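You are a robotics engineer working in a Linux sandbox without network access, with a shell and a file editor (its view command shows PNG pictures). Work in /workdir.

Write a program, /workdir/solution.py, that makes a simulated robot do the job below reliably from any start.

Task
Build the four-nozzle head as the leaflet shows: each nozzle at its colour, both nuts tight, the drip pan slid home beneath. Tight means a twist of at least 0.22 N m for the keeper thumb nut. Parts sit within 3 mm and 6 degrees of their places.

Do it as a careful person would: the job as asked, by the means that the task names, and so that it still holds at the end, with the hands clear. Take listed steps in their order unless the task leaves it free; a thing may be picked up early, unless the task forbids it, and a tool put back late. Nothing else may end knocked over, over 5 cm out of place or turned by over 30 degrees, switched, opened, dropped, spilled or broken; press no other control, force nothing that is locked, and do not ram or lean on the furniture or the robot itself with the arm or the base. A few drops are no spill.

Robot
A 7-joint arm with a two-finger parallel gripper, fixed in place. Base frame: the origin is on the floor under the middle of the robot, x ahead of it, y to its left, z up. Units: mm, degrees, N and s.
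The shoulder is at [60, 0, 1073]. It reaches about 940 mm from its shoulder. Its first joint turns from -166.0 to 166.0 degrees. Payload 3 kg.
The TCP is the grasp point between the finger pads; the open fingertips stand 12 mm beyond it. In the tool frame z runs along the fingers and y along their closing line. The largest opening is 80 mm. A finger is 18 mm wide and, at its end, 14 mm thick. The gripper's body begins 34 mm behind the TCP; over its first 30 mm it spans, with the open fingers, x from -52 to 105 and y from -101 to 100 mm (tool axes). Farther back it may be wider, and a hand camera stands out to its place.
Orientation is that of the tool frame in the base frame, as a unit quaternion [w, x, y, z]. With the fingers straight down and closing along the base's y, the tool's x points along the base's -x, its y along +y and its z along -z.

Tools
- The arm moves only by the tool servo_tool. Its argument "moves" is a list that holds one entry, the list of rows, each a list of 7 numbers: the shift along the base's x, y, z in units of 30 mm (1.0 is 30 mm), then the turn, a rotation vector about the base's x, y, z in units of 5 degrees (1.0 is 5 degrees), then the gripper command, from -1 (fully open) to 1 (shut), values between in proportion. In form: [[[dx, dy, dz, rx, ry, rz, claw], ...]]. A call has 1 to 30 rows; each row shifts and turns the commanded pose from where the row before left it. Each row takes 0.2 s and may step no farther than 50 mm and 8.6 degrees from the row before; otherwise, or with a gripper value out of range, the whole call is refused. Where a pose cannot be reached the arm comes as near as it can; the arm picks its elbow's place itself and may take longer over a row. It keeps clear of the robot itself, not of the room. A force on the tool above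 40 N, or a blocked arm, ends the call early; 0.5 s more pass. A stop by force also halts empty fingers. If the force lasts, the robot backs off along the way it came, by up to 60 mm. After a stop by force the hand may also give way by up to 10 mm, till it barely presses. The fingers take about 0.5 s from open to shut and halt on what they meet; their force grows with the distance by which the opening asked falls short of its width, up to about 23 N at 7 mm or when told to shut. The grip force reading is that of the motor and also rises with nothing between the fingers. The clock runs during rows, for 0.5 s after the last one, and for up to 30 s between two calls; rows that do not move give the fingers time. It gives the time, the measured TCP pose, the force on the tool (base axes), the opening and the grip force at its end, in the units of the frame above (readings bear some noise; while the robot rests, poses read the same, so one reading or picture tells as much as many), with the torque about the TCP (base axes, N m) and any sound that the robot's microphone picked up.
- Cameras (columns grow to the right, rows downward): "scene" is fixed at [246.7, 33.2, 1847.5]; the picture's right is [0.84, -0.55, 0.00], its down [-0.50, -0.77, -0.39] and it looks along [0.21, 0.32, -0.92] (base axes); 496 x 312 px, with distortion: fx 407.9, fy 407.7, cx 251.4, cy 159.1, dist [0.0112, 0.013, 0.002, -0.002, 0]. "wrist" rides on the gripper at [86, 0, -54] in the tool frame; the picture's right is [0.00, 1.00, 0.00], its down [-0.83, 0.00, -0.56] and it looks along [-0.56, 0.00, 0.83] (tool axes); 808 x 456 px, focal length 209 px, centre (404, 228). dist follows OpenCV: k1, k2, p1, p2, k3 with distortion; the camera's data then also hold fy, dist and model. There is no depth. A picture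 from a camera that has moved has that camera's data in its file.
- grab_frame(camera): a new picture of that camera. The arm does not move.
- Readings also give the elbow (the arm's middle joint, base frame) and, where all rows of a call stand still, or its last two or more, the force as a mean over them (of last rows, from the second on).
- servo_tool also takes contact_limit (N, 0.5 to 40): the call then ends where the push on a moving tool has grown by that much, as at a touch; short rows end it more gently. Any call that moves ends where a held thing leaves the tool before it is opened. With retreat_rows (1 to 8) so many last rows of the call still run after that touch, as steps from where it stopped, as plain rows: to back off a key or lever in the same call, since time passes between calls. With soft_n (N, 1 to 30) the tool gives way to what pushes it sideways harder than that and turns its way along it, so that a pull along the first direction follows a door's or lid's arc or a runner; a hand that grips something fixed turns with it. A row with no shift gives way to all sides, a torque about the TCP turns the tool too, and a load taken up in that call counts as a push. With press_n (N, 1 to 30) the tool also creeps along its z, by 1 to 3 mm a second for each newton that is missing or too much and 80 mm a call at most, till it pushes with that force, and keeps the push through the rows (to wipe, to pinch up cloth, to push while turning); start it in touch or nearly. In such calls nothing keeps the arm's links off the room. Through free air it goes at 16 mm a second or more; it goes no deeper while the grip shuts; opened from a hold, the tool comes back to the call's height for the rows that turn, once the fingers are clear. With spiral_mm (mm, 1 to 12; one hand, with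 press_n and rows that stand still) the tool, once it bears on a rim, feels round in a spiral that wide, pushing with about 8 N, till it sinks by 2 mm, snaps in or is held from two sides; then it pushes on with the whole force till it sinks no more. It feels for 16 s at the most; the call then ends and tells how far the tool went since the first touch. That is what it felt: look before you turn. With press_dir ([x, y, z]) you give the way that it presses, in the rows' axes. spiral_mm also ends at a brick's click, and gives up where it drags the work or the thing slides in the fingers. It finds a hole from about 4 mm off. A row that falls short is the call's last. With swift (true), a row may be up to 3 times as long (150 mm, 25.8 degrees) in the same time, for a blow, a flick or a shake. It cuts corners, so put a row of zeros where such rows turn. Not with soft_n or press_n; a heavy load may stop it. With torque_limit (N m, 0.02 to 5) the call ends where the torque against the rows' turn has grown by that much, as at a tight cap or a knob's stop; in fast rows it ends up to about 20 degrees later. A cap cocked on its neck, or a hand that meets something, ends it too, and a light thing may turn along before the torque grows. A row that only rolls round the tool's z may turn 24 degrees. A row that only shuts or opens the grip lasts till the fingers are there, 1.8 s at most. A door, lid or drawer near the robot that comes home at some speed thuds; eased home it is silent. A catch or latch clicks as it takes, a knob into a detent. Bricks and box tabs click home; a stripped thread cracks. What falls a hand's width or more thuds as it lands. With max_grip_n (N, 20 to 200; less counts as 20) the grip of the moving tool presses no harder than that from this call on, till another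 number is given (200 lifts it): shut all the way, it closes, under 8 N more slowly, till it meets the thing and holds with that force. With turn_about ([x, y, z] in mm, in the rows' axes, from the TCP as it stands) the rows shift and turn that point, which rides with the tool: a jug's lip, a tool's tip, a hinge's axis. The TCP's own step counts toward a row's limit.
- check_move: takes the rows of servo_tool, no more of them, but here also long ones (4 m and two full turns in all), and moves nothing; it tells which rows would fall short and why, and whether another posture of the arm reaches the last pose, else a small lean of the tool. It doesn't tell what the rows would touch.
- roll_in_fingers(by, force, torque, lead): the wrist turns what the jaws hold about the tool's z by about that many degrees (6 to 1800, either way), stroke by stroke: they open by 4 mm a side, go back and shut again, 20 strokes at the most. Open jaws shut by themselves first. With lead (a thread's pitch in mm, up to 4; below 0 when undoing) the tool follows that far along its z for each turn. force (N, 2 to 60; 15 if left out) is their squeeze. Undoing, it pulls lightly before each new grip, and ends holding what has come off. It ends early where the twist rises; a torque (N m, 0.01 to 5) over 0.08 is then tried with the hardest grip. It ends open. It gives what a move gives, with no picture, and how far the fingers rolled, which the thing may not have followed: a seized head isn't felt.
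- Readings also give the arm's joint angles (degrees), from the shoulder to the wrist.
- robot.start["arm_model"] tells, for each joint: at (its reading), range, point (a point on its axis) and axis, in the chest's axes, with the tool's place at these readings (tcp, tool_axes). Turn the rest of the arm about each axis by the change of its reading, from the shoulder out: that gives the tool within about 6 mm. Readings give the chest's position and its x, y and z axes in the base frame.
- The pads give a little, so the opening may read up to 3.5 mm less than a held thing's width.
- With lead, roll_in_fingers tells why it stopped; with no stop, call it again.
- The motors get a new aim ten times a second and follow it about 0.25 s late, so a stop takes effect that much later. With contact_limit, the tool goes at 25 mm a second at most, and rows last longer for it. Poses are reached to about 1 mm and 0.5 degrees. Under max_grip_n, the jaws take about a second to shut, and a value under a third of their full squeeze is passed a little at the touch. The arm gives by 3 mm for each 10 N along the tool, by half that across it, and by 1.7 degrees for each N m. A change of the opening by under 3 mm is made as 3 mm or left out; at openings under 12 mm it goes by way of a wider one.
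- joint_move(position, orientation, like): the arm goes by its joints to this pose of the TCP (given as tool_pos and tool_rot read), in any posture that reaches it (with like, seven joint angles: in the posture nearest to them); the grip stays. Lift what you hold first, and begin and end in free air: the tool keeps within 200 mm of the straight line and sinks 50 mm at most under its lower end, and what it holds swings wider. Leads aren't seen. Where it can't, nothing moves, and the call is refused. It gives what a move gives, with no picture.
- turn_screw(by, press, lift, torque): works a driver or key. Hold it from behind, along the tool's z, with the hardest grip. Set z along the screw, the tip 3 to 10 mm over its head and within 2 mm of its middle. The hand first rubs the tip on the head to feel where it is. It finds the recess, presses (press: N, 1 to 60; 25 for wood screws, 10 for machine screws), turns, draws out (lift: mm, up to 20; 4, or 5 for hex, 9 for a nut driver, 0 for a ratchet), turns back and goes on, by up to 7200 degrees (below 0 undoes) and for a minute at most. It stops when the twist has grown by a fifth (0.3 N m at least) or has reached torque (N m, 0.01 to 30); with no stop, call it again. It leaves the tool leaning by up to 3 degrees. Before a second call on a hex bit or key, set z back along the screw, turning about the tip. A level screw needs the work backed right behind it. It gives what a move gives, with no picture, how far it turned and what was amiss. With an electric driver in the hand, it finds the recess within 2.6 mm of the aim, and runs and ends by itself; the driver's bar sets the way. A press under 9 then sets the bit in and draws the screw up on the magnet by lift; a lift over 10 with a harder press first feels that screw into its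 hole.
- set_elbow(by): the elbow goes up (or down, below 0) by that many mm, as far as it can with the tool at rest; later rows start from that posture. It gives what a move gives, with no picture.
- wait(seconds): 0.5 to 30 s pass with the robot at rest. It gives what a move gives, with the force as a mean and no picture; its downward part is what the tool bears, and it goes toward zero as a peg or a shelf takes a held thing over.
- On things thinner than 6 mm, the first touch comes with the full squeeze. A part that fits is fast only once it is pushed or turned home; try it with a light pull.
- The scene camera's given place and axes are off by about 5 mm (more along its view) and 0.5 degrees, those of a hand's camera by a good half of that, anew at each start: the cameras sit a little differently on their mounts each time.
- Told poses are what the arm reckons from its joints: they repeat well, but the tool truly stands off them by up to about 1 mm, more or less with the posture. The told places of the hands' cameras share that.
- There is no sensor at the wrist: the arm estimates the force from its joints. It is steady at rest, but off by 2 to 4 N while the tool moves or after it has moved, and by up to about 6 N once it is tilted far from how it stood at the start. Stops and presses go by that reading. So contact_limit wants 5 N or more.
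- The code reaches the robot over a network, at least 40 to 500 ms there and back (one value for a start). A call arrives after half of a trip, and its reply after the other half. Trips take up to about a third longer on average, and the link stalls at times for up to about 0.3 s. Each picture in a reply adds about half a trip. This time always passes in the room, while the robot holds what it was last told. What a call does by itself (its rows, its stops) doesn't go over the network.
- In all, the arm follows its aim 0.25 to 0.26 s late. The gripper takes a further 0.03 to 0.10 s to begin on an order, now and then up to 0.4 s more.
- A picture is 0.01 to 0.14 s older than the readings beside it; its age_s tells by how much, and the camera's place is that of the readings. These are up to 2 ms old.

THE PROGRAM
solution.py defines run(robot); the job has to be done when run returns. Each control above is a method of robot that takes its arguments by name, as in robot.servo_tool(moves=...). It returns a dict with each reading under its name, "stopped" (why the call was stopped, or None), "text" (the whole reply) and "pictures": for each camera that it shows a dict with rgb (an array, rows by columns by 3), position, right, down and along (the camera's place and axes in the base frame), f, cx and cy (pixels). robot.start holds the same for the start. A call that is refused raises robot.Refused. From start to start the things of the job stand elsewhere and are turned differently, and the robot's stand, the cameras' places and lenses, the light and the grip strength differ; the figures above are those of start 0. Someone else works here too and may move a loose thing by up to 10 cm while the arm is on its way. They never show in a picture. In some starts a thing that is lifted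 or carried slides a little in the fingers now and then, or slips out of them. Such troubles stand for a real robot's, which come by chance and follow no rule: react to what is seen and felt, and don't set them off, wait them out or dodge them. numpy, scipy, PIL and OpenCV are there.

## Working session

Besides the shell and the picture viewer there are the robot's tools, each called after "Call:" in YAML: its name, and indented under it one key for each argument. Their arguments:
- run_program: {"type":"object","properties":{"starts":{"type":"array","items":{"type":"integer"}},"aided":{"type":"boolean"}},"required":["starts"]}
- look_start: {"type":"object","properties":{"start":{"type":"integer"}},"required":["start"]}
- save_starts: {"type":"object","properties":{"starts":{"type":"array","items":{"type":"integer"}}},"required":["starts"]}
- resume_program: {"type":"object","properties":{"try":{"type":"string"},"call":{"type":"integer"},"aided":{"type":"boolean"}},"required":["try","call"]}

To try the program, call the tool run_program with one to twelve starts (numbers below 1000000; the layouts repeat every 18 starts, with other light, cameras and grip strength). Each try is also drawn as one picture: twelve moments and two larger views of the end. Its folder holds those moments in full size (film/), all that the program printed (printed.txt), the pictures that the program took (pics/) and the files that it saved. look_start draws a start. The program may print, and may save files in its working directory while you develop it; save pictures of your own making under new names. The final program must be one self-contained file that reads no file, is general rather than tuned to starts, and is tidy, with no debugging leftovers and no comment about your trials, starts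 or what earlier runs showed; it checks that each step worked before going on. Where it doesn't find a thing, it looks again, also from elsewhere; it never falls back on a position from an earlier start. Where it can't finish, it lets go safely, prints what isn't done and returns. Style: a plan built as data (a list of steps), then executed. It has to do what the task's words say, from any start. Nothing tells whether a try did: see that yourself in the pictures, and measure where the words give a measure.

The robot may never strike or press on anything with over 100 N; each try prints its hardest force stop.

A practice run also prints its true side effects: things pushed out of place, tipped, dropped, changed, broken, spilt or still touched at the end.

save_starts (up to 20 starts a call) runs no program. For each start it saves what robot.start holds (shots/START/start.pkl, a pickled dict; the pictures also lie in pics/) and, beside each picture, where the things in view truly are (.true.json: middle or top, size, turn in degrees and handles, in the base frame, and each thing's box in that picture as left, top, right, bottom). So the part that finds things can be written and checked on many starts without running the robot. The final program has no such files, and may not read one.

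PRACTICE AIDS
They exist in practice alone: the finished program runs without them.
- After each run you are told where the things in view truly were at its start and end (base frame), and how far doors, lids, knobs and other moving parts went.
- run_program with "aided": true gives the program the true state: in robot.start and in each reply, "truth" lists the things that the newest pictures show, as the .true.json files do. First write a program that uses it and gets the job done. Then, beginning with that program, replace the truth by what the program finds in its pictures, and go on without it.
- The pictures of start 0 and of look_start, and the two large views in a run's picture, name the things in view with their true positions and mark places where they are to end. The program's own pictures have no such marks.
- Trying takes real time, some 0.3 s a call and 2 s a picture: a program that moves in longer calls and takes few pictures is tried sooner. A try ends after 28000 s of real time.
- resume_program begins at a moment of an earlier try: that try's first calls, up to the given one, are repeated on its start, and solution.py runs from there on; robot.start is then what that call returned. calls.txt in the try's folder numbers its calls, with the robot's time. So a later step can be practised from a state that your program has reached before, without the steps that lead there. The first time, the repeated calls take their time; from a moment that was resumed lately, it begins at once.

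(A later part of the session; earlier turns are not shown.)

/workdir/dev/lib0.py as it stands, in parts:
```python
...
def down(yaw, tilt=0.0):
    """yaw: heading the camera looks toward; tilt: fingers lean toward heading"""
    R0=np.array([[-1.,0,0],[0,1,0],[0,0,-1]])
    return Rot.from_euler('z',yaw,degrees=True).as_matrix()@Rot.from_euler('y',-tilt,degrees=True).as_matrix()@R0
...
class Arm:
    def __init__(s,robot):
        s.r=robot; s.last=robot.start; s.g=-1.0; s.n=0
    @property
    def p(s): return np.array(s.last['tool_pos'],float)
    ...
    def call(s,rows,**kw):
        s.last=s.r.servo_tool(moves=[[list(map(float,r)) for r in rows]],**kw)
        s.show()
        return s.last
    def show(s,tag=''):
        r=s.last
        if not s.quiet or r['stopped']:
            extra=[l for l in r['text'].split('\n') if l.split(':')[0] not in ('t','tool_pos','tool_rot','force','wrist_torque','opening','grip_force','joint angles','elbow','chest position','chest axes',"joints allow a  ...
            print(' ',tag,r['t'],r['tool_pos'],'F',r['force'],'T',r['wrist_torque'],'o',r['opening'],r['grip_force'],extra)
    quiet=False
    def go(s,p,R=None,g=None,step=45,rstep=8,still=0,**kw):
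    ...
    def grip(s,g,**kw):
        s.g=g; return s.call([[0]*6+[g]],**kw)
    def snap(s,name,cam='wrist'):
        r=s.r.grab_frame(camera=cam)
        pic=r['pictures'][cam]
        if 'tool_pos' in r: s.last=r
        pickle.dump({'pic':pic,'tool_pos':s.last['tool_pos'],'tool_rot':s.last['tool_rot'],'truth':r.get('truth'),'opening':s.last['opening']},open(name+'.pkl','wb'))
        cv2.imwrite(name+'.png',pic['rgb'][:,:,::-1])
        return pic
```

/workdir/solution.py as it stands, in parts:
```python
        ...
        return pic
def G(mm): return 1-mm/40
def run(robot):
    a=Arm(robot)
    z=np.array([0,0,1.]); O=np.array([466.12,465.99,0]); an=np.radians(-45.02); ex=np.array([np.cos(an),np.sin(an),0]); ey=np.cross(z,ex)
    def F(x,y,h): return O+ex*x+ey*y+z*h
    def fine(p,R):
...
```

View /workdir/tmp/a.png

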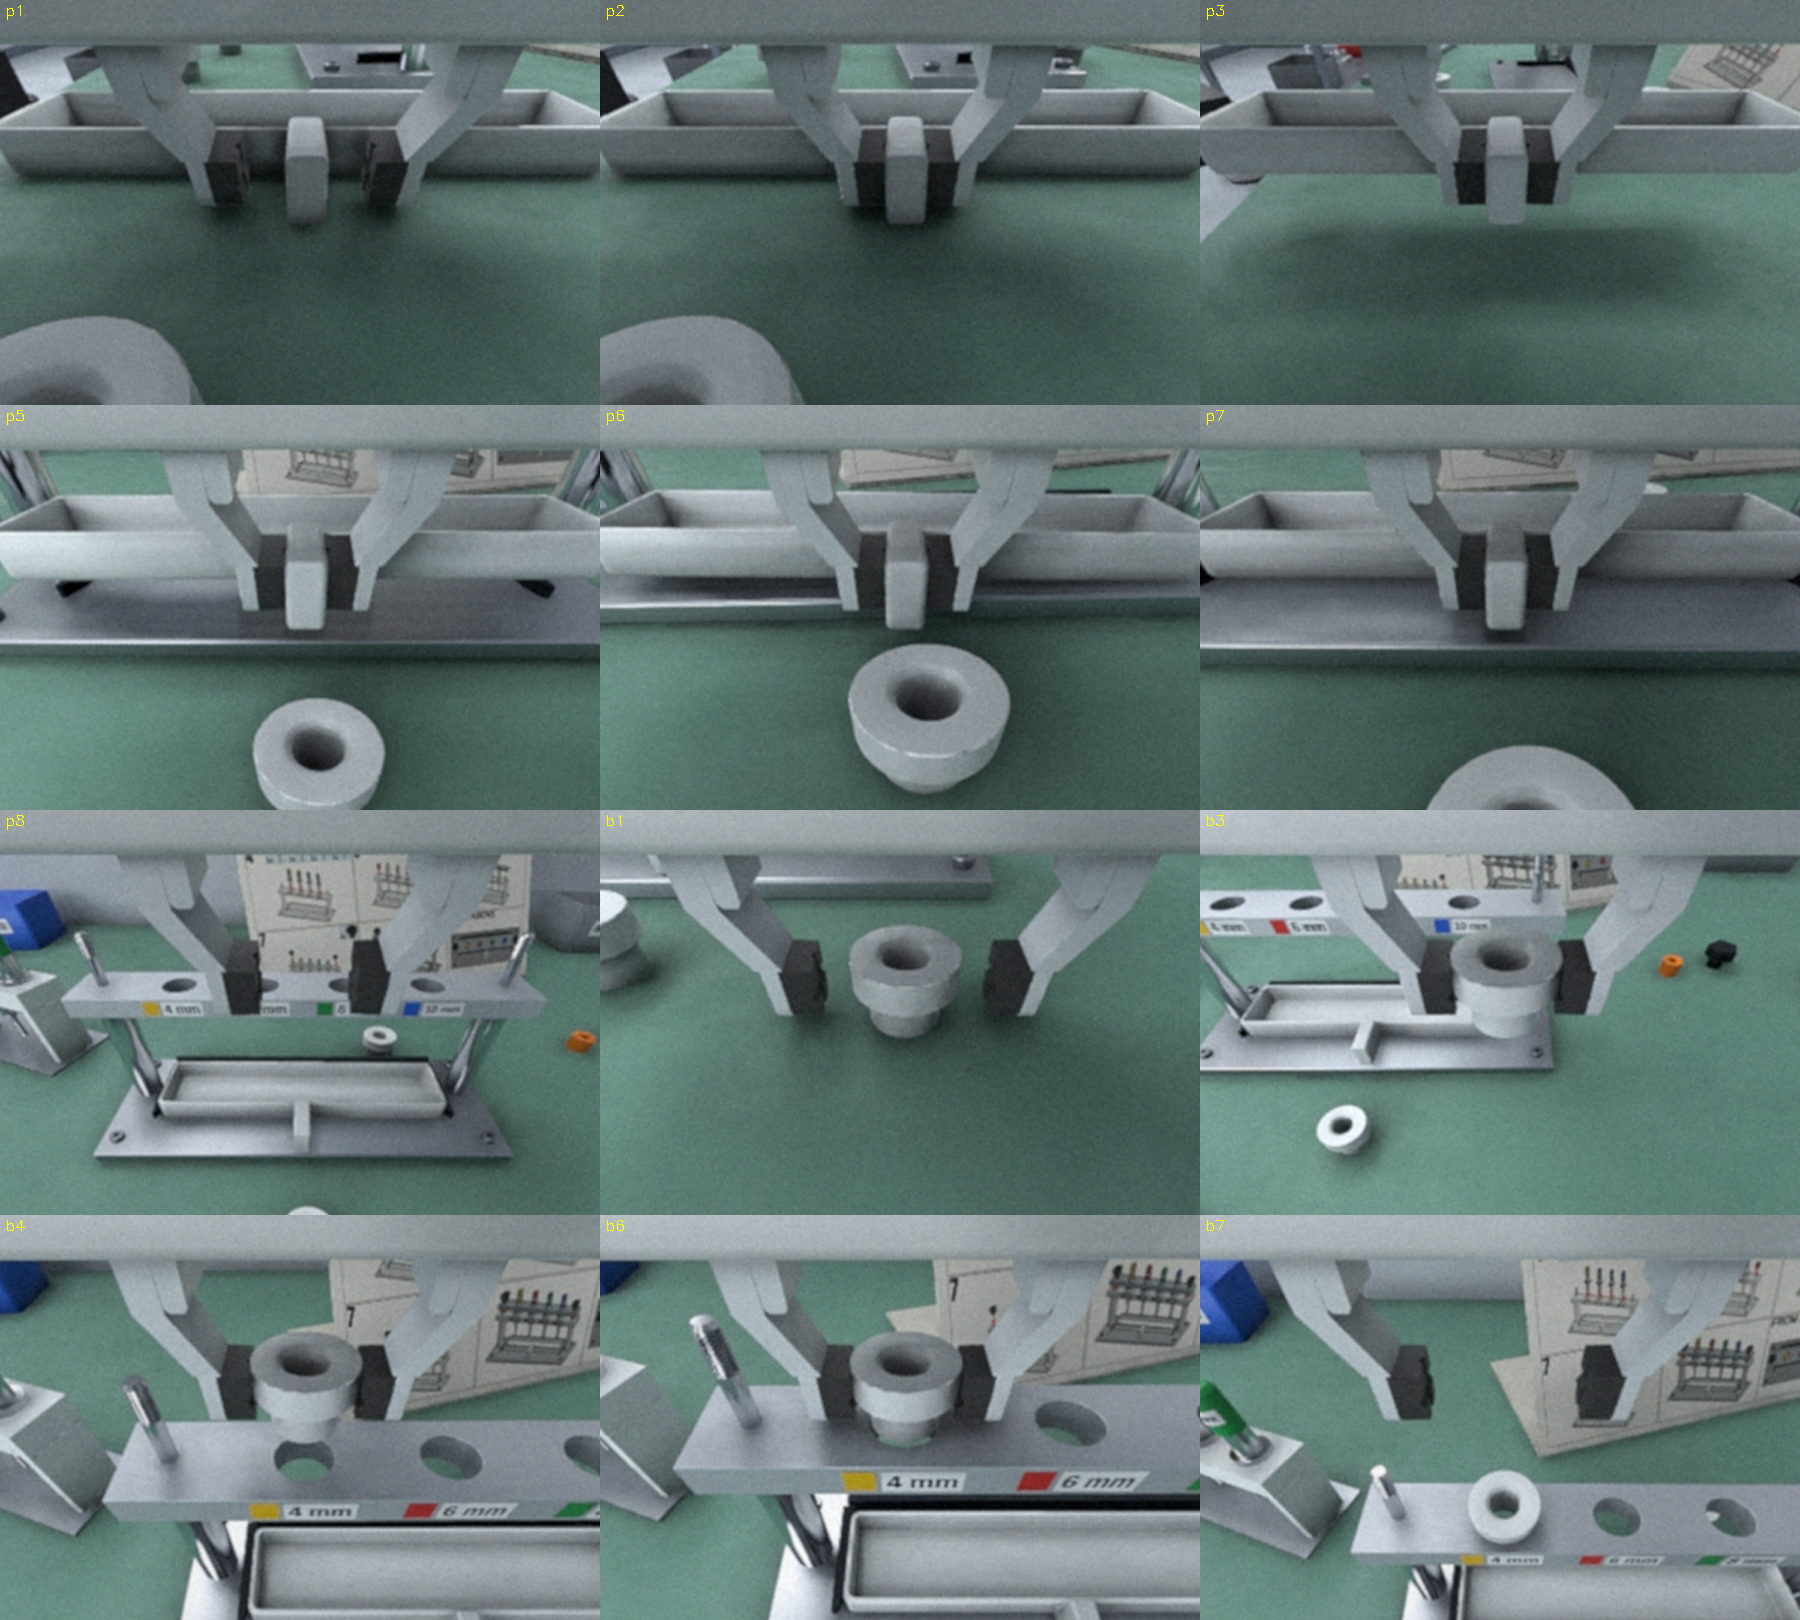

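```bash
cd /workdir; python3 - <<'E'
s=open('dev/lib0.py').read()
s=s.replace("s.g=-1.0; s.n=0","s.g=-1.0; s.n=0; s.sync()\n    def sync(s): s.cp=s.p; s.cR=s.R")
s=s.replace("""        s.show()
""","""        for r in rows:
            s.cp=s.cp+np.array(r[:3])*30; s.cR=Rot.from_rotvec(np.array(r[3:6])*5.,degrees=True).as_matrix()@s.cR
        if s.last['stopped'] or 'press_n' in kw or 'soft_n' in kw: s.sync()
        s.show()
""")
s=s.replace("-s.p\n","-s.cp\n").replace("R@s.R.T","R@s.cR.T")
s=s.replace("r['tool_pos'],'F'","r['tool_pos'],'e',(s.p-s.cp).round(1).tolist(),Rot.from_matrix(s.R@s.cR.T).as_rotvec(degrees=True).round(1).tolist(),'F'")
s=s.replace("r['opening'],r['grip_force'],extra)","r['opening'],r['grip_force'],*[e for e in extra if not e.startswith('mean f')])")
s+='''def G(mm): return 1-mm/40
z=np.array([0,0,1.]); O=np.array([466.12,465.99,0]); an=np.radians(-45.02); ex=np.array([np.cos(an),np.sin(an),0]); ey=np.cross(z,ex)
def F(x,y,h): return O+ex*x+ey*y+z*h
def inF(p): return ((p-O)@np.array([ex,ey,z]).T).round(1)
'''
open('dev/lib0.py','w').write(s)
E
cat > dev/e4.py <<'E'
def run(robot):
    a=Arm(robot)
    R=down(45); a.go(F(0,-100,950),R)
    print('repeat')
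    for i in range(3):
        a.go(F(0,-100,930),R,step=5); a.go(F(0,-100,950),R,step=5)
    print('slow')
    for i in range(2):
        a.go(F(0,-100,930),R,step=1); a.go(F(0,-100,950),R,step=1)
    print('offsets')
    for i in range(5):
        a.go(F(i*.2,-100,950),R,step=10); a.go(F(i*.2,-100,940),R,step=3)
    print('dither')
    for amp in (1.5,1.5,1,1,.7):
        a.call([[0,0,amp/30*s,0,0,0,-1] for s in (1,-2,2,-2,1)])
    print('pan'); b=np.radians(40.18); py=np.array([-np.sin(b),np.cos(b),0]); hp=np.array([589.14,213.31,0])-py*54
    R=down(130.18,10)
    a.go(hp+z*850,R,g=G(40)); a.go(hp+z*756,R,step=10)
    a.grip(1); a.go(hp+z*900,R,step=25)
    R=down(45,10); a.go(F(0,-150,900),R,step=25,rstep=5); a.go(F(0,-115,800),R,step=25)
    a.go(F(0,-95,790),R,step=10); a.go(F(0,-95,772),R,step=5)
    for h in (770,768,766,764,767): a.go(F(0,-95,h),R,step=2,still=2)
    for y in (-70,-64,-62,-60,-58,-56,-54,-52):
        a.go(F(0,y,767),R,step=4,still=2); print(inF(a.p))
        if np.linalg.norm(a.last['force'])>12: break
    a.snap('p7'); a.go(a.p,R)
    a.grip(G(30)); a.go(F(0,-90,767),R,step=10); a.grip(1)
    for y in (-82,-78,-76,-74,-72,-70,-68,-66):
        a.go(F(0,y,767),R,step=4,still=2); print(inF(a.p))
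        if np.linalg.norm(a.last['force'])>12: break
    a.go(F(0,-90,775),R,step=10); a.go(F(0,-130,900),R); a.snap('p8')
    print('bush'); R=down(45); p=np.array([428.56,261.29,0])
    a.go(p+z*850,R,g=G(55)); a.go(p+z*766,R,step=10); a.grip(1); a.snap('b2')
    a.go(p+z*900,R,step=25); a.go(F(-90,0,900),R,step=25); a.go(F(-90,0,880),R,step=5)
    for h in range(876,855,-2):
        a.go(F(-90,0,h),R,step=2,still=2)
        if np.linalg.norm(a.last['force'])>25: break
    a.snap('b6'); a.go(a.p,R); a.grip(G(50)); a.go(F(-90,0,930),R); a.snap('b7')
E
cat dev/lib0.py dev/e4.py > solution.py
```

```text
(no output)
```

Call:
run_program:
  starts: [0]

```text
start 0: the program ran to its end; ended at 129 s after 85 calls; force stops 0; side effects: none; picture: runs/006_start0/film.png
truly, at the start (base frame, mm): drip pan middle [602.0, 200.0, 751.0], turned 40.0 degrees; guide bush middle [658.0, 88.0, 752.0], turned -140.0 degrees; yellow trial nozzle middle [305.0, 759.0, 812.0], turned -65.0 degrees; guide bush middle [366.0, 363.0, 752.0], turned 90.0 degrees; red trial nozzle middle [263.0, 850.0, 812.0], turned -65.0 degrees; guide bush middle [429.0, 262.0, 752.0], turned -101.0 degrees; green trial nozzle middle [326.0, 714.0, 812.0], turned -65.0 degrees; guide bush middle [575.0, 457.0, 752.0], turned -26.0 degrees; blue trial nozzle middle [284.0, 805.0, 812.0], turned -65.0 degrees; keeper bar middle [169.0, 498.0, 745.0], turned -60.0 degrees; orange spacer middle [747.0, 300.0, 748.0], turned -65.0 degrees; orange spacer middle [810.0, 128.0, 748.0], turned -105.0 degrees; keeper thumb nut middle [798.0, 268.0, 752.0], turned -14.0 degrees; keeper thumb nut middle [849.0, 163.0, 752.0], turned -136.0 degrees
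truly, at the end (base frame, mm): drip pan middle [641.0, 152.0, 751.0], turned 39.0 degrees; guide bush middle [658.0, 88.0, 752.0], turned -140.0 degrees; yellow trial nozzle middle [305.0, 759.0, 812.0], turned -65.0 degrees; guide bush middle [366.0, 363.0, 752.0], turned 90.0 degrees; red trial nozzle middle [263.0, 850.0, 812.0], turned -65.0 degrees; guide bush middle [363.0, 270.0, 752.0], turned -9.0 degrees; green trial nozzle middle [326.0, 714.0, 812.0], turned -65.0 degrees; guide bush middle [575.0, 457.0, 752.0], turned -26.0 degrees; blue trial nozzle middle [284.0, 805.0, 812.0], turned -65.0 degrees; keeper bar middle [169.0, 498.0, 745.0], turned -60.0 degrees; orange spacer middle [747.0, 300.0, 748.0], turned -65.0 degrees; orange spacer middle [810.0, 128.0, 748.0], turned -105.0 degrees; keeper thumb nut middle [798.0, 268.0, 752.0], turned -14.0 degrees; keeper thumb nut middle [849.0, 163.0, 752.0], turned -136.0 degrees; nozzle caddy middle [295.0, 782.0, 780.0], turned -65.0 degrees; leaflet middle [767.0, 594.0, 873.0], turned -27.0 degrees
429.1, 260.5, 765.8] e [0.5, -0.8, -0.2] [0.0, 0.3, -0.1] F [-0.3, 1.6, 0.5] T [-0.36, -0.06, 0.02] o 54.7 0.1
   102.0 [429.1, 260.5, 765.9] e [0.5, -0.8, -0.1] [0.0, 0.3, -0.1] F [-0.4, 1.6, 0.5] T [-0.38, -0.05, 0.03] o 33.1 23.1
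   103.9 [429.4, 260.1, 899.0] e [0.8, -1.2, -1.0] [0.0, 0.3, -0.1] F [-1.7, 1.2, 0.3] T [-0.15, -0.2, 0.05] o 33.1 23.0
   105.0 [419.7, 348.6, 899.7] e [0.0, 0.0, 0.0] [0.0, 0.0, 0.0] F [-0.3, -1.4, 0.9] T [0.13, -0.07, -0.01] o 0.0 18.5 heard: thud stopped in row 4: the held thing left the tool; the commanded pose is now the measured one
   111.6 [404.5, 495.9, 884.5] e [-1.3, 0.5, 0.8] [0.1, 0.1, -0.1] F [-0.1, 0.8, -1.2] T [-0.37, -0.03, 0.05] o 0.0 18.1
   113.5 [401.3, 529.8, 880.8] e [-1.2, 0.1, 0.8] [0.1, 0.1, -0.2] F [0.1, -0.5, 0.3] T [-0.09, -0.08, 0.04] o 0.0 18.6
   114.9 [401.4, 529.7, 877.0] e [-1.1, 0.0, 1.0] [0.1, 0.1, -0.2] F [-0.5, 0.6, 0.6] T [-0.14, -0.07, 0.11] o 0.0 17.8
   116.0 [400.9, 529.7, 875.3] e [-1.6, 0.0, 1.3] [0.1, 0.1, -0.2] F [-0.9, -0.3, 1.2] T [-0.07, -0.07, 0.16] o 0.0 18.3
   117.2 [401.2, 529.6, 873.1] e [-1.3, -0.1, 1.1] [0.1, 0.1, -0.2] F [-1.0, -0.2, 0.6] T [-0.03, -0.03, 0.12] o 0.0 17.6
   118.4 [401.4, 529.6, 871.2] e [-1.1, -0.1, 1.2] [0.1, 0.1, -0.2] F [-0.1, 0.4, -0.6] T [-0.14, -0.05, 0.16] o 0.0 18.2
   119.5 [401.3, 529.7, 869.2] e [-1.2, 0.0, 1.2] [0.1, 0.1, -0.2] F [-1.3, 0.6, 1.0] T [-0.19, -0.13, 0.18] o 0.0 18.1
   120.7 [401.3, 529.8, 867.2] e [-1.2, 0.1, 1.2] [0.1, 0.1, -0.2] F [-0.7, -0.5, 0.6] T [-0.08, -0.11, 0.15] o 0.0 18.0
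   121.8 [401.3, 529.5, 865.2] e [-1.2, -0.2, 1.2] [0.1, 0.1, -0.2] F [0.1, 1.1, 1.3] T [-0.25, -0.03, 0.16] o 0.0 18.8
   123.0 [401.4, 529.5, 863.3] e [-1.1, -0.2, 1.3] [0.1, 0.1, -0.2] F [0.6, 1.1, 0.3] T [-0.3, 0.04, 0.15] o 0.0 18.3
   124.1 [401.3, 529.8, 861.8] e [-1.2, 0.1, 1.8] [0.1, 0.1, -0.2] F [1.5, -0.8, 3.3] T [-0.17, 0.16, 0.15] o 0.0 17.7
   125.3 [401.3, 529.8, 861.7] e [-1.2, 0.1, 3.7] [0.1, 0.1, -0.2] F [0.7, -2.0, 7.1] T [-0.22, 0.21, 0.16] o 0.0 18.2
   126.4 [401.3, 529.8, 861.7] e [-1.2, 0.1, 5.7] [0.2, 0.2, -0.1] F [0.0, -3.3, 10.5] T [-0.23, 0.3, 0.18] o 0.0 17.9
   127.3 [400.1, 530.2, 862.4] e [-1.2, 0.4, 0.7] [0.1, 0.0, -0.2] F [-0.3, -1.0, -0.2] T [-0.11, -0.06, 0.08] o 0.0 18.4
   128.4 [400.4, 530.1, 862.5] e [-0.9, 0.3, 0.8] [0.1, 0.0, -0.2] F [0.2, -0.7, 0.0] T [-0.19, -0.04, 0.07] o 50.2 0.0
   129.4 [401.3, 529.6, 930.5] e [-1.2, -0.1, 0.5] [0.1, 0.0, -0.2] F [0.1, 0.1, -1.5] T [-0.11, 0.02, 0.17] o 50.5 0.0
```

```bash
cd /workdir; R=runs/006_start0; head -78 $R/printed.txt | cut -c1-220
```

```text
   2.7 [395.2, 395.9, 950.6] e [-0.2, 0.6, 0.6] [0.2, -0.2, -0.1] F [-1.3, 1.2, -0.4] T [-0.32, -0.08, -0.03] o 80.2 0.0
repeat
   4.8 [395.4, 395.3, 930.4] e [0.0, -0.0, 0.4] [0.0, -0.1, -0.2] F [0.2, -1.1, 1.4] T [0.01, -0.08, -0.01] o 80.2 0.0
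   6.3 [395.4, 395.6, 950.1] e [0.0, 0.3, 0.1] [0.2, -0.2, -0.1] F [1.1, 1.7, -0.7] T [-0.3, 0.19, -0.18] o 80.2 0.1
   7.7 [395.4, 395.3, 930.2] e [0.0, -0.0, 0.2] [0.0, -0.1, -0.2] F [1.5, 1.5, 1.6] T [-0.28, 0.1, 0.1] o 80.2 0.0
   9.2 [395.2, 395.3, 950.3] e [-0.2, -0.0, 0.3] [0.2, -0.2, -0.1] F [-0.8, 0.5, 0.0] T [-0.12, 0.03, -0.14] o 80.2 0.2
   10.6 [395.4, 395.3, 929.7] e [0.0, -0.0, -0.3] [0.0, -0.1, -0.2] F [-0.9, -1.1, -0.3] T [0.05, 0.06, 0.23] o 80.2 0.0
   12.2 [395.3, 395.2, 950.4] e [-0.1, -0.1, 0.4] [0.2, -0.2, -0.1] F [-0.1, 0.0, -0.1] T [-0.16, 0.2, 0.09] o 80.2 0.0
slow
   16.7 [395.3, 395.6, 929.7] e [-0.1, 0.3, -0.3] [0.1, 0.0, -0.2] F [-0.4, 1.9, 0.8] T [-0.32, 0.11, 0.02] o 80.2 0.1
   21.4 [395.2, 395.5, 951.5] e [-0.2, 0.2, 1.5] [0.1, -0.1, -0.1] F [-0.1, 0.6, -0.5] T [-0.1, 0.11, -0.09] o 80.2 0.0
   26.2 [395.1, 395.6, 930.4] e [-0.3, 0.3, 0.4] [0.0, -0.1, -0.1] F [-0.9, 0.2, 0.7] T [-0.12, -0.08, 0.12] o 80.2 0.0
   31.0 [395.2, 395.4, 951.0] e [-0.2, 0.1, 1.0] [0.1, -0.1, -0.1] F [-0.4, 0.7, 1.6] T [-0.3, -0.02, -0.11] o 80.2 0.0
offsets
   31.7 [395.1, 395.4, 950.9] e [-0.3, 0.1, 0.9] [0.0, -0.1, -0.1] F [-0.6, 0.6, 1.4] T [-0.28, -0.03, -0.11] o 80.2 0.0
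   33.1 [395.2, 395.4, 941.0] e [-0.2, 0.1, 1.0] [0.0, -0.1, -0.2] F [-0.1, -0.4, 1.6] T [-0.16, -0.04, 0.08] o 80.2 0.0
   34.0 [395.4, 395.0, 951.6] e [-0.1, -0.2, 1.6] [0.1, -0.1, -0.1] F [-0.3, -0.4, 0.4] T [-0.1, 0.07, -0.19] o 80.2 0.0
   35.4 [395.1, 395.0, 941.4] e [-0.4, -0.2, 1.4] [0.0, -0.1, -0.2] F [0.1, 0.5, 1.8] T [-0.18, 0.25, 0.03] o 80.2 0.0
   36.3 [395.9, 395.7, 951.2] e [0.2, 0.7, 1.2] [0.2, -0.2, -0.1] F [1.2, 1.9, 0.0] T [-0.35, 0.25, -0.08] o 80.2 0.0
   37.7 [395.5, 395.0, 941.0] e [-0.2, -0.0, 1.0] [0.0, -0.1, -0.2] F [0.6, 0.0, 1.2] T [-0.22, 0.19, 0.11] o 80.2 0.0
   38.6 [395.8, 395.0, 951.1] e [-0.0, 0.1, 1.1] [0.2, -0.2, -0.1] F [1.1, 0.1, -0.5] T [-0.22, 0.27, -0.08] o 80.2 0.1
   40.0 [395.6, 394.7, 940.8] e [-0.2, -0.2, 0.8] [0.0, -0.1, -0.2] F [-1.2, 1.0, 1.2] T [-0.26, -0.09, 0.16] o 80.2 0.1
   40.9 [395.6, 394.6, 950.9] e [-0.4, -0.1, 0.9] [0.2, -0.2, -0.1] F [0.2, -0.5, -0.8] T [-0.11, 0.02, -0.05] o 80.2 0.0
   42.3 [395.7, 394.8, 941.1] e [-0.3, 0.1, 1.1] [0.0, -0.1, -0.1] F [0.2, 0.7, 1.5] T [-0.21, 0.05, 0.07] o 80.2 0.0
dither
   43.9 [395.8, 394.9, 941.2] e [-0.2, 0.2, 1.2] [0.0, -0.1, -0.1] F [0.8, 1.5, -0.5] T [-0.31, 0.19, 0.05] o 80.2 0.1
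   45.4 [396.2, 394.7, 941.0] e [0.2, -0.0, 1.0] [0.0, -0.1, -0.1] F [-1.8, 0.1, 0.2] T [-0.16, 0.02, 0.05] o 80.2 0.0
   47.0 [396.1, 394.7, 940.8] e [0.1, -0.0, 0.8] [0.0, -0.1, -0.1] F [-1.1, 0.8, 1.1] T [-0.11, 0.04, 0.12] o 80.2 0.1
   48.5 [396.1, 394.7, 941.3] e [0.1, -0.0, 1.3] [0.0, -0.1, -0.1] F [1.2, 0.1, 0.4] T [-0.11, 0.23, 0.01] o 80.2 0.1
   50.1 [396.1, 394.8, 941.3] e [0.1, 0.1, 1.3] [0.0, -0.1, -0.1] F [1.2, 0.4, 0.2] T [-0.11, 0.22, 0.02] o 80.2 0.0
pan
   52.9 [624.0, 172.1, 851.1] e [0.0, 0.0, 1.1] [0.1, 0.1, 0.3] F [0.5, 1.9, -0.3] T [-0.42, 0.13, 0.05] o 39.9 0.1
   55.5 [623.6, 172.2, 756.8] e [-0.4, 0.1, 0.8] [-0.1, 0.0, 0.1] F [0.8, -0.1, 1.4] T [-0.29, 0.21, 0.06] o 39.9 0.1
   56.6 [623.6, 172.2, 756.7] e [-0.4, 0.1, 0.7] [0.0, -0.0, 0.1] F [1.0, 0.2, 1.5] T [-0.26, 0.12, 0.06] o 11.8 23.2
   58.0 [623.4, 172.9, 874.1] e [0.0, 0.0, 0.0] [0.0, 0.0, 0.0] F [-1.5, 1.5, 2.1] T [-0.4, -0.15, -0.05] o 0.0 17.8 stopped in row 5: the held thing left the tool; the commanded pose is now the measured one
   62.1 [360.7, 360.4, 899.0] e [0.7, 0.4, -1.0] [-0.2, 0.0, -0.2] F [0.5, -0.8, 2.4] T [0.02, 0.11, 0.06] o 0.0 18.0
   63.7 [386.2, 384.4, 799.4] e [1.4, -0.3, -0.6] [-0.1, 0.0, 0.1] F [-0.1, -0.5, 1.9] T [-0.13, 0.03, 0.05] o 0.0 18.0
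   64.9 [399.7, 398.8, 789.3] e [0.8, -0.0, -0.7] [-0.1, 0.0, 0.1] F [-0.5, 1.2, 0.0] T [-0.33, -0.19, -0.06] o 0.0 17.9
   66.2 [399.8, 398.8, 771.4] e [0.9, -0.0, -0.6] [-0.1, 0.0, 0.1] F [-0.5, 1.5, 0.6] T [-0.29, -0.06, 0.02] o 0.0 17.5
   67.5 [399.6, 398.7, 769.3] e [0.7, -0.1, -0.7] [-0.1, 0.0, 0.1] F [0.0, 0.7, -0.6] T [-0.22, -0.04, 0.05] o 0.0 18.0
   68.7 [399.7, 398.8, 767.0] e [0.8, -0.0, -1.0] [-0.1, 0.0, 0.1] F [-0.4, 1.6, 1.7] T [-0.28, -0.11, 0.07] o 0.0 17.8
   69.8 [399.8, 398.9, 764.9] e [0.9, 0.1, -1.1] [-0.1, 0.0, 0.1] F [0.0, 1.3, 0.5] T [-0.24, -0.13, 0.04] o 0.0 18.1
   71.0 [399.6, 398.8, 763.2] e [0.7, -0.0, -0.8] [-0.1, 0.0, 0.1] F [-1.0, 0.5, 1.2] T [-0.24, -0.24, 0.06] o 0.0 17.9
   72.4 [399.6, 398.7, 766.0] e [0.7, -0.1, -1.0] [-0.1, 0.0, 0.1] F [-0.3, 0.1, -0.4] T [-0.15, -0.13, 0.01] o 0.0 18.6
   74.7 [416.5, 415.8, 766.0] e [-0.1, -0.7, -1.0] [-0.1, 0.0, 0.1] F [-0.7, 0.8, 0.0] T [-0.26, -0.15, 0.09] o 0.0 18.0
[ 4.00e-01 -7.06e+01  7.66e+02]
   76.1 [421.6, 420.7, 765.8] e [0.8, -0.1, -1.2] [-0.1, 0.0, 0.1] F [-1.5, 0.8, 0.4] T [-0.3, -0.24, 0.1] o 0.0 18.4
[ 6.000e-01 -6.350e+01  7.658e+02]
   77.2 [422.8, 421.5, 765.8] e [0.5, -0.7, -1.2] [-0.1, -0.2, 0.1] F [-3.0, -0.2, -0.3] T [-0.22, -0.26, 0.13] o 0.0 19.1
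[  0.8 -62.1 765.8]
   78.4 [423.0, 422.5, 765.5] e [-0.7, -1.1, -1.5] [0.3, -0.4, -0.1] F [-4.9, -3.5, -0.8] T [0.01, -0.45, 0.0] o 0.0 18.6
[ 3.000e-01 -6.120e+01  7.655e+02]
   79.5 [423.2, 422.7, 765.3] e [-1.9, -2.3, -1.7] [0.5, -0.6, -0.1] F [-8.2, -5.7, -1.9] T [0.2, -0.61, -0.01] o 0.0 17.9
[ 3.000e-01 -6.100e+01  7.653e+02]
   80.7 [423.6, 423.0, 764.9] e [-2.9, -3.4, -2.1] [0.9, -0.9, -0.1] F [-10.7, -10.6, -1.1] T [0.52, -0.82, -0.04] o 0.0 18.0
[ 4.000e-01 -6.050e+01  7.649e+02]
   81.7 [423.6, 422.3, 764.4] e [0.0, -0.7, -0.5] [0.4, -0.5, -0.0] F [-3.6, -2.9, 1.8] T [-0.02, -0.35, 0.04] o 0.0 18.6
   82.6 [423.7, 422.6, 764.2] e [0.1, -0.4, -0.7] [0.5, -0.6, -0.1] F [-4.6, -2.5, 1.1] T [-0.03, -0.4, 0.16] o 30.0 0.1
   83.8 [403.2, 402.3, 766.1] e [0.7, -0.1, -0.9] [0.1, -0.0, -0.2] F [-0.7, -0.1, 0.7] T [0.15, -0.04, -0.02] o 30.0 0.1
   84.7 [402.9, 401.4, 766.0] e [0.4, -1.0, -1.0] [0.1, -0.0, -0.2] F [-0.6, -0.4, 0.5] T [0.18, -0.05, 0.02] o 0.0 18.2
   86.1 [409.1, 407.6, 765.9] e [1.0, -0.4, -1.1] [0.1, -0.0, -0.2] F [-1.1, -1.2, -0.7] T [0.06, -0.14, 0.12] o 0.0 18.0
[  1.  -81.6 765.9]
   87.4 [411.1, 410.6, 765.8] e [0.2, -0.3, -1.2] [0.1, -0.0, -0.2] F [-1.5, 1.2, 0.8] T [-0.18, -0.17, 0.09] o 0.0 18.1
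[ 3.000e-01 -7.810e+01  7.658e+02]
   88.6 [413.1, 411.7, 765.8] e [0.7, -0.6, -1.2] [0.1, -0.0, -0.2] F [-0.5, 0.9, 0.5] T [-0.19, -0.1, 0.07] o 0.0 18.0
[  0.9 -75.9 765.8]
   89.7 [414.3, 413.2, 765.9] e [0.5, -0.5, -1.1] [0.1, -0.0, -0.2] F [-0.1, 0.3, -0.2] T [-0.19, -0.04, 0.01] o 0.0 18.0
[ 7.000e-01 -7.400e+01  7.659e+02]
   91.1 [415.4, 414.7, 766.0] e [0.2, -0.4, -1.0] [0.1, -0.0, -0.2] F [-1.2, 0.1, -0.8] T [-0.17, -0.2, 0.01] o 0.0 18.3
[ 4.00e-01 -7.21e+01  7.66e+02]
   92.2 [417.3, 415.8, 765.8] e [0.7, -0.7, -1.2] [0.1, -0.0, -0.2] F [-1.2, -0.2, -0.1] T [-0.2, -0.16, 0.05] o 0.0 17.9
[  1.  -70.  765.8]
   93.4 [418.3, 417.4, 766.0] e [0.3, -0.5, -1.0] [0.1, -0.0, -0.2] F [-0.2, 0.0, 0.7] T [-0.15, -0.02, 0.14] o 0.0 18.3
[ 6.00e-01 -6.82e+01  7.66e+02]
   94.5 [420.2, 418.5, 766.0] e [0.8, -0.8, -1.0] [0.1, -0.0, -0.2] F [-0.2, 0.2, 1.5] T [-0.2, 0.0, 0.14] o 0.0 18.0
[  1.1 -66.1 766. ]
   95.7 [402.9, 401.6, 774.5] e [0.4, -0.8, -0.5] [0.2, -0.1, -0.1] F [0.0, 0.1, -0.2] T [0.01, 0.16, 0.11] o 0.0 17.8
   97.0 [374.6, 372.8, 899.2] e [0.4, -1.3, -0.8] [0.2, -0.1, -0.1] F [-0.3, -0.1, -0.2] T [-0.13, 0.0, -0.06] o 0.0 17.7
```

```bash
cd /workdir; cat > dev/e5.py <<'E'
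def run(robot):
    a=Arm(robot); a.quiet=True
    def truth(cam='wrist'):
        return robot.grab_frame(camera=cam)['truth']
    def nearest(T,name,p):
        c=[t for t in T if t['name']==name]
        return min(c,key=lambda t:np.linalg.norm(np.array(t['centre'])[:2]-p[:2])) if c else None
    T=robot.start['truth']; T=T if isinstance(T,list) else T['things']
    B=[t for t in T if t['name']=='guide bush']
    b=min(B,key=lambda t:abs(np.hypot(t['centre'][0]-60,t['centre'][1])-540)); p=np.array([*b['centre'][:2],0.])
    az=np.degrees(np.arctan2(p[1],p[0]-60)); R=down(az); rad=np.array([np.cos(np.radians(az)),np.sin(np.radians(az)),0]); tan=np.cross(z,rad)
    for k in range(8):
        h=(759,766,762,764)[k%4]
        a.go(p+z*930,R,g=G(55)); t=nearest(truth(),'guide bush',p)
        if t is None or t['tilt']>5 or np.linalg.norm(np.array(t['centre'][:2])-p[:2])>3: print('moved',t); break
        a.go(p+z*h,R,step=20); a.grip(1); o=a.last['opening']
        r=a.go(p+z*930,R,step=25)
        if not r['stopped']: r=a.go(p+z*930+tan*200,R,step=25)
        if not r['stopped']: r=a.go(p+z*930,R,step=25)
        t=nearest(truth(),'guide bush',a.p)
        print('grip',h,o,a.last['opening'],a.last['grip_force'],'offset',(np.array(t['centre'])-a.p-z*(752-h)).round(1),'tilt',t['tilt'])
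        if r['stopped']: print(t); a.snap('drop'); break
        a.go(p+z*(h+.5),R,step=20); a.grip(G(55))
E
cat dev/lib0.py dev/e5.py > solution.py
```

```text
(no output)
```

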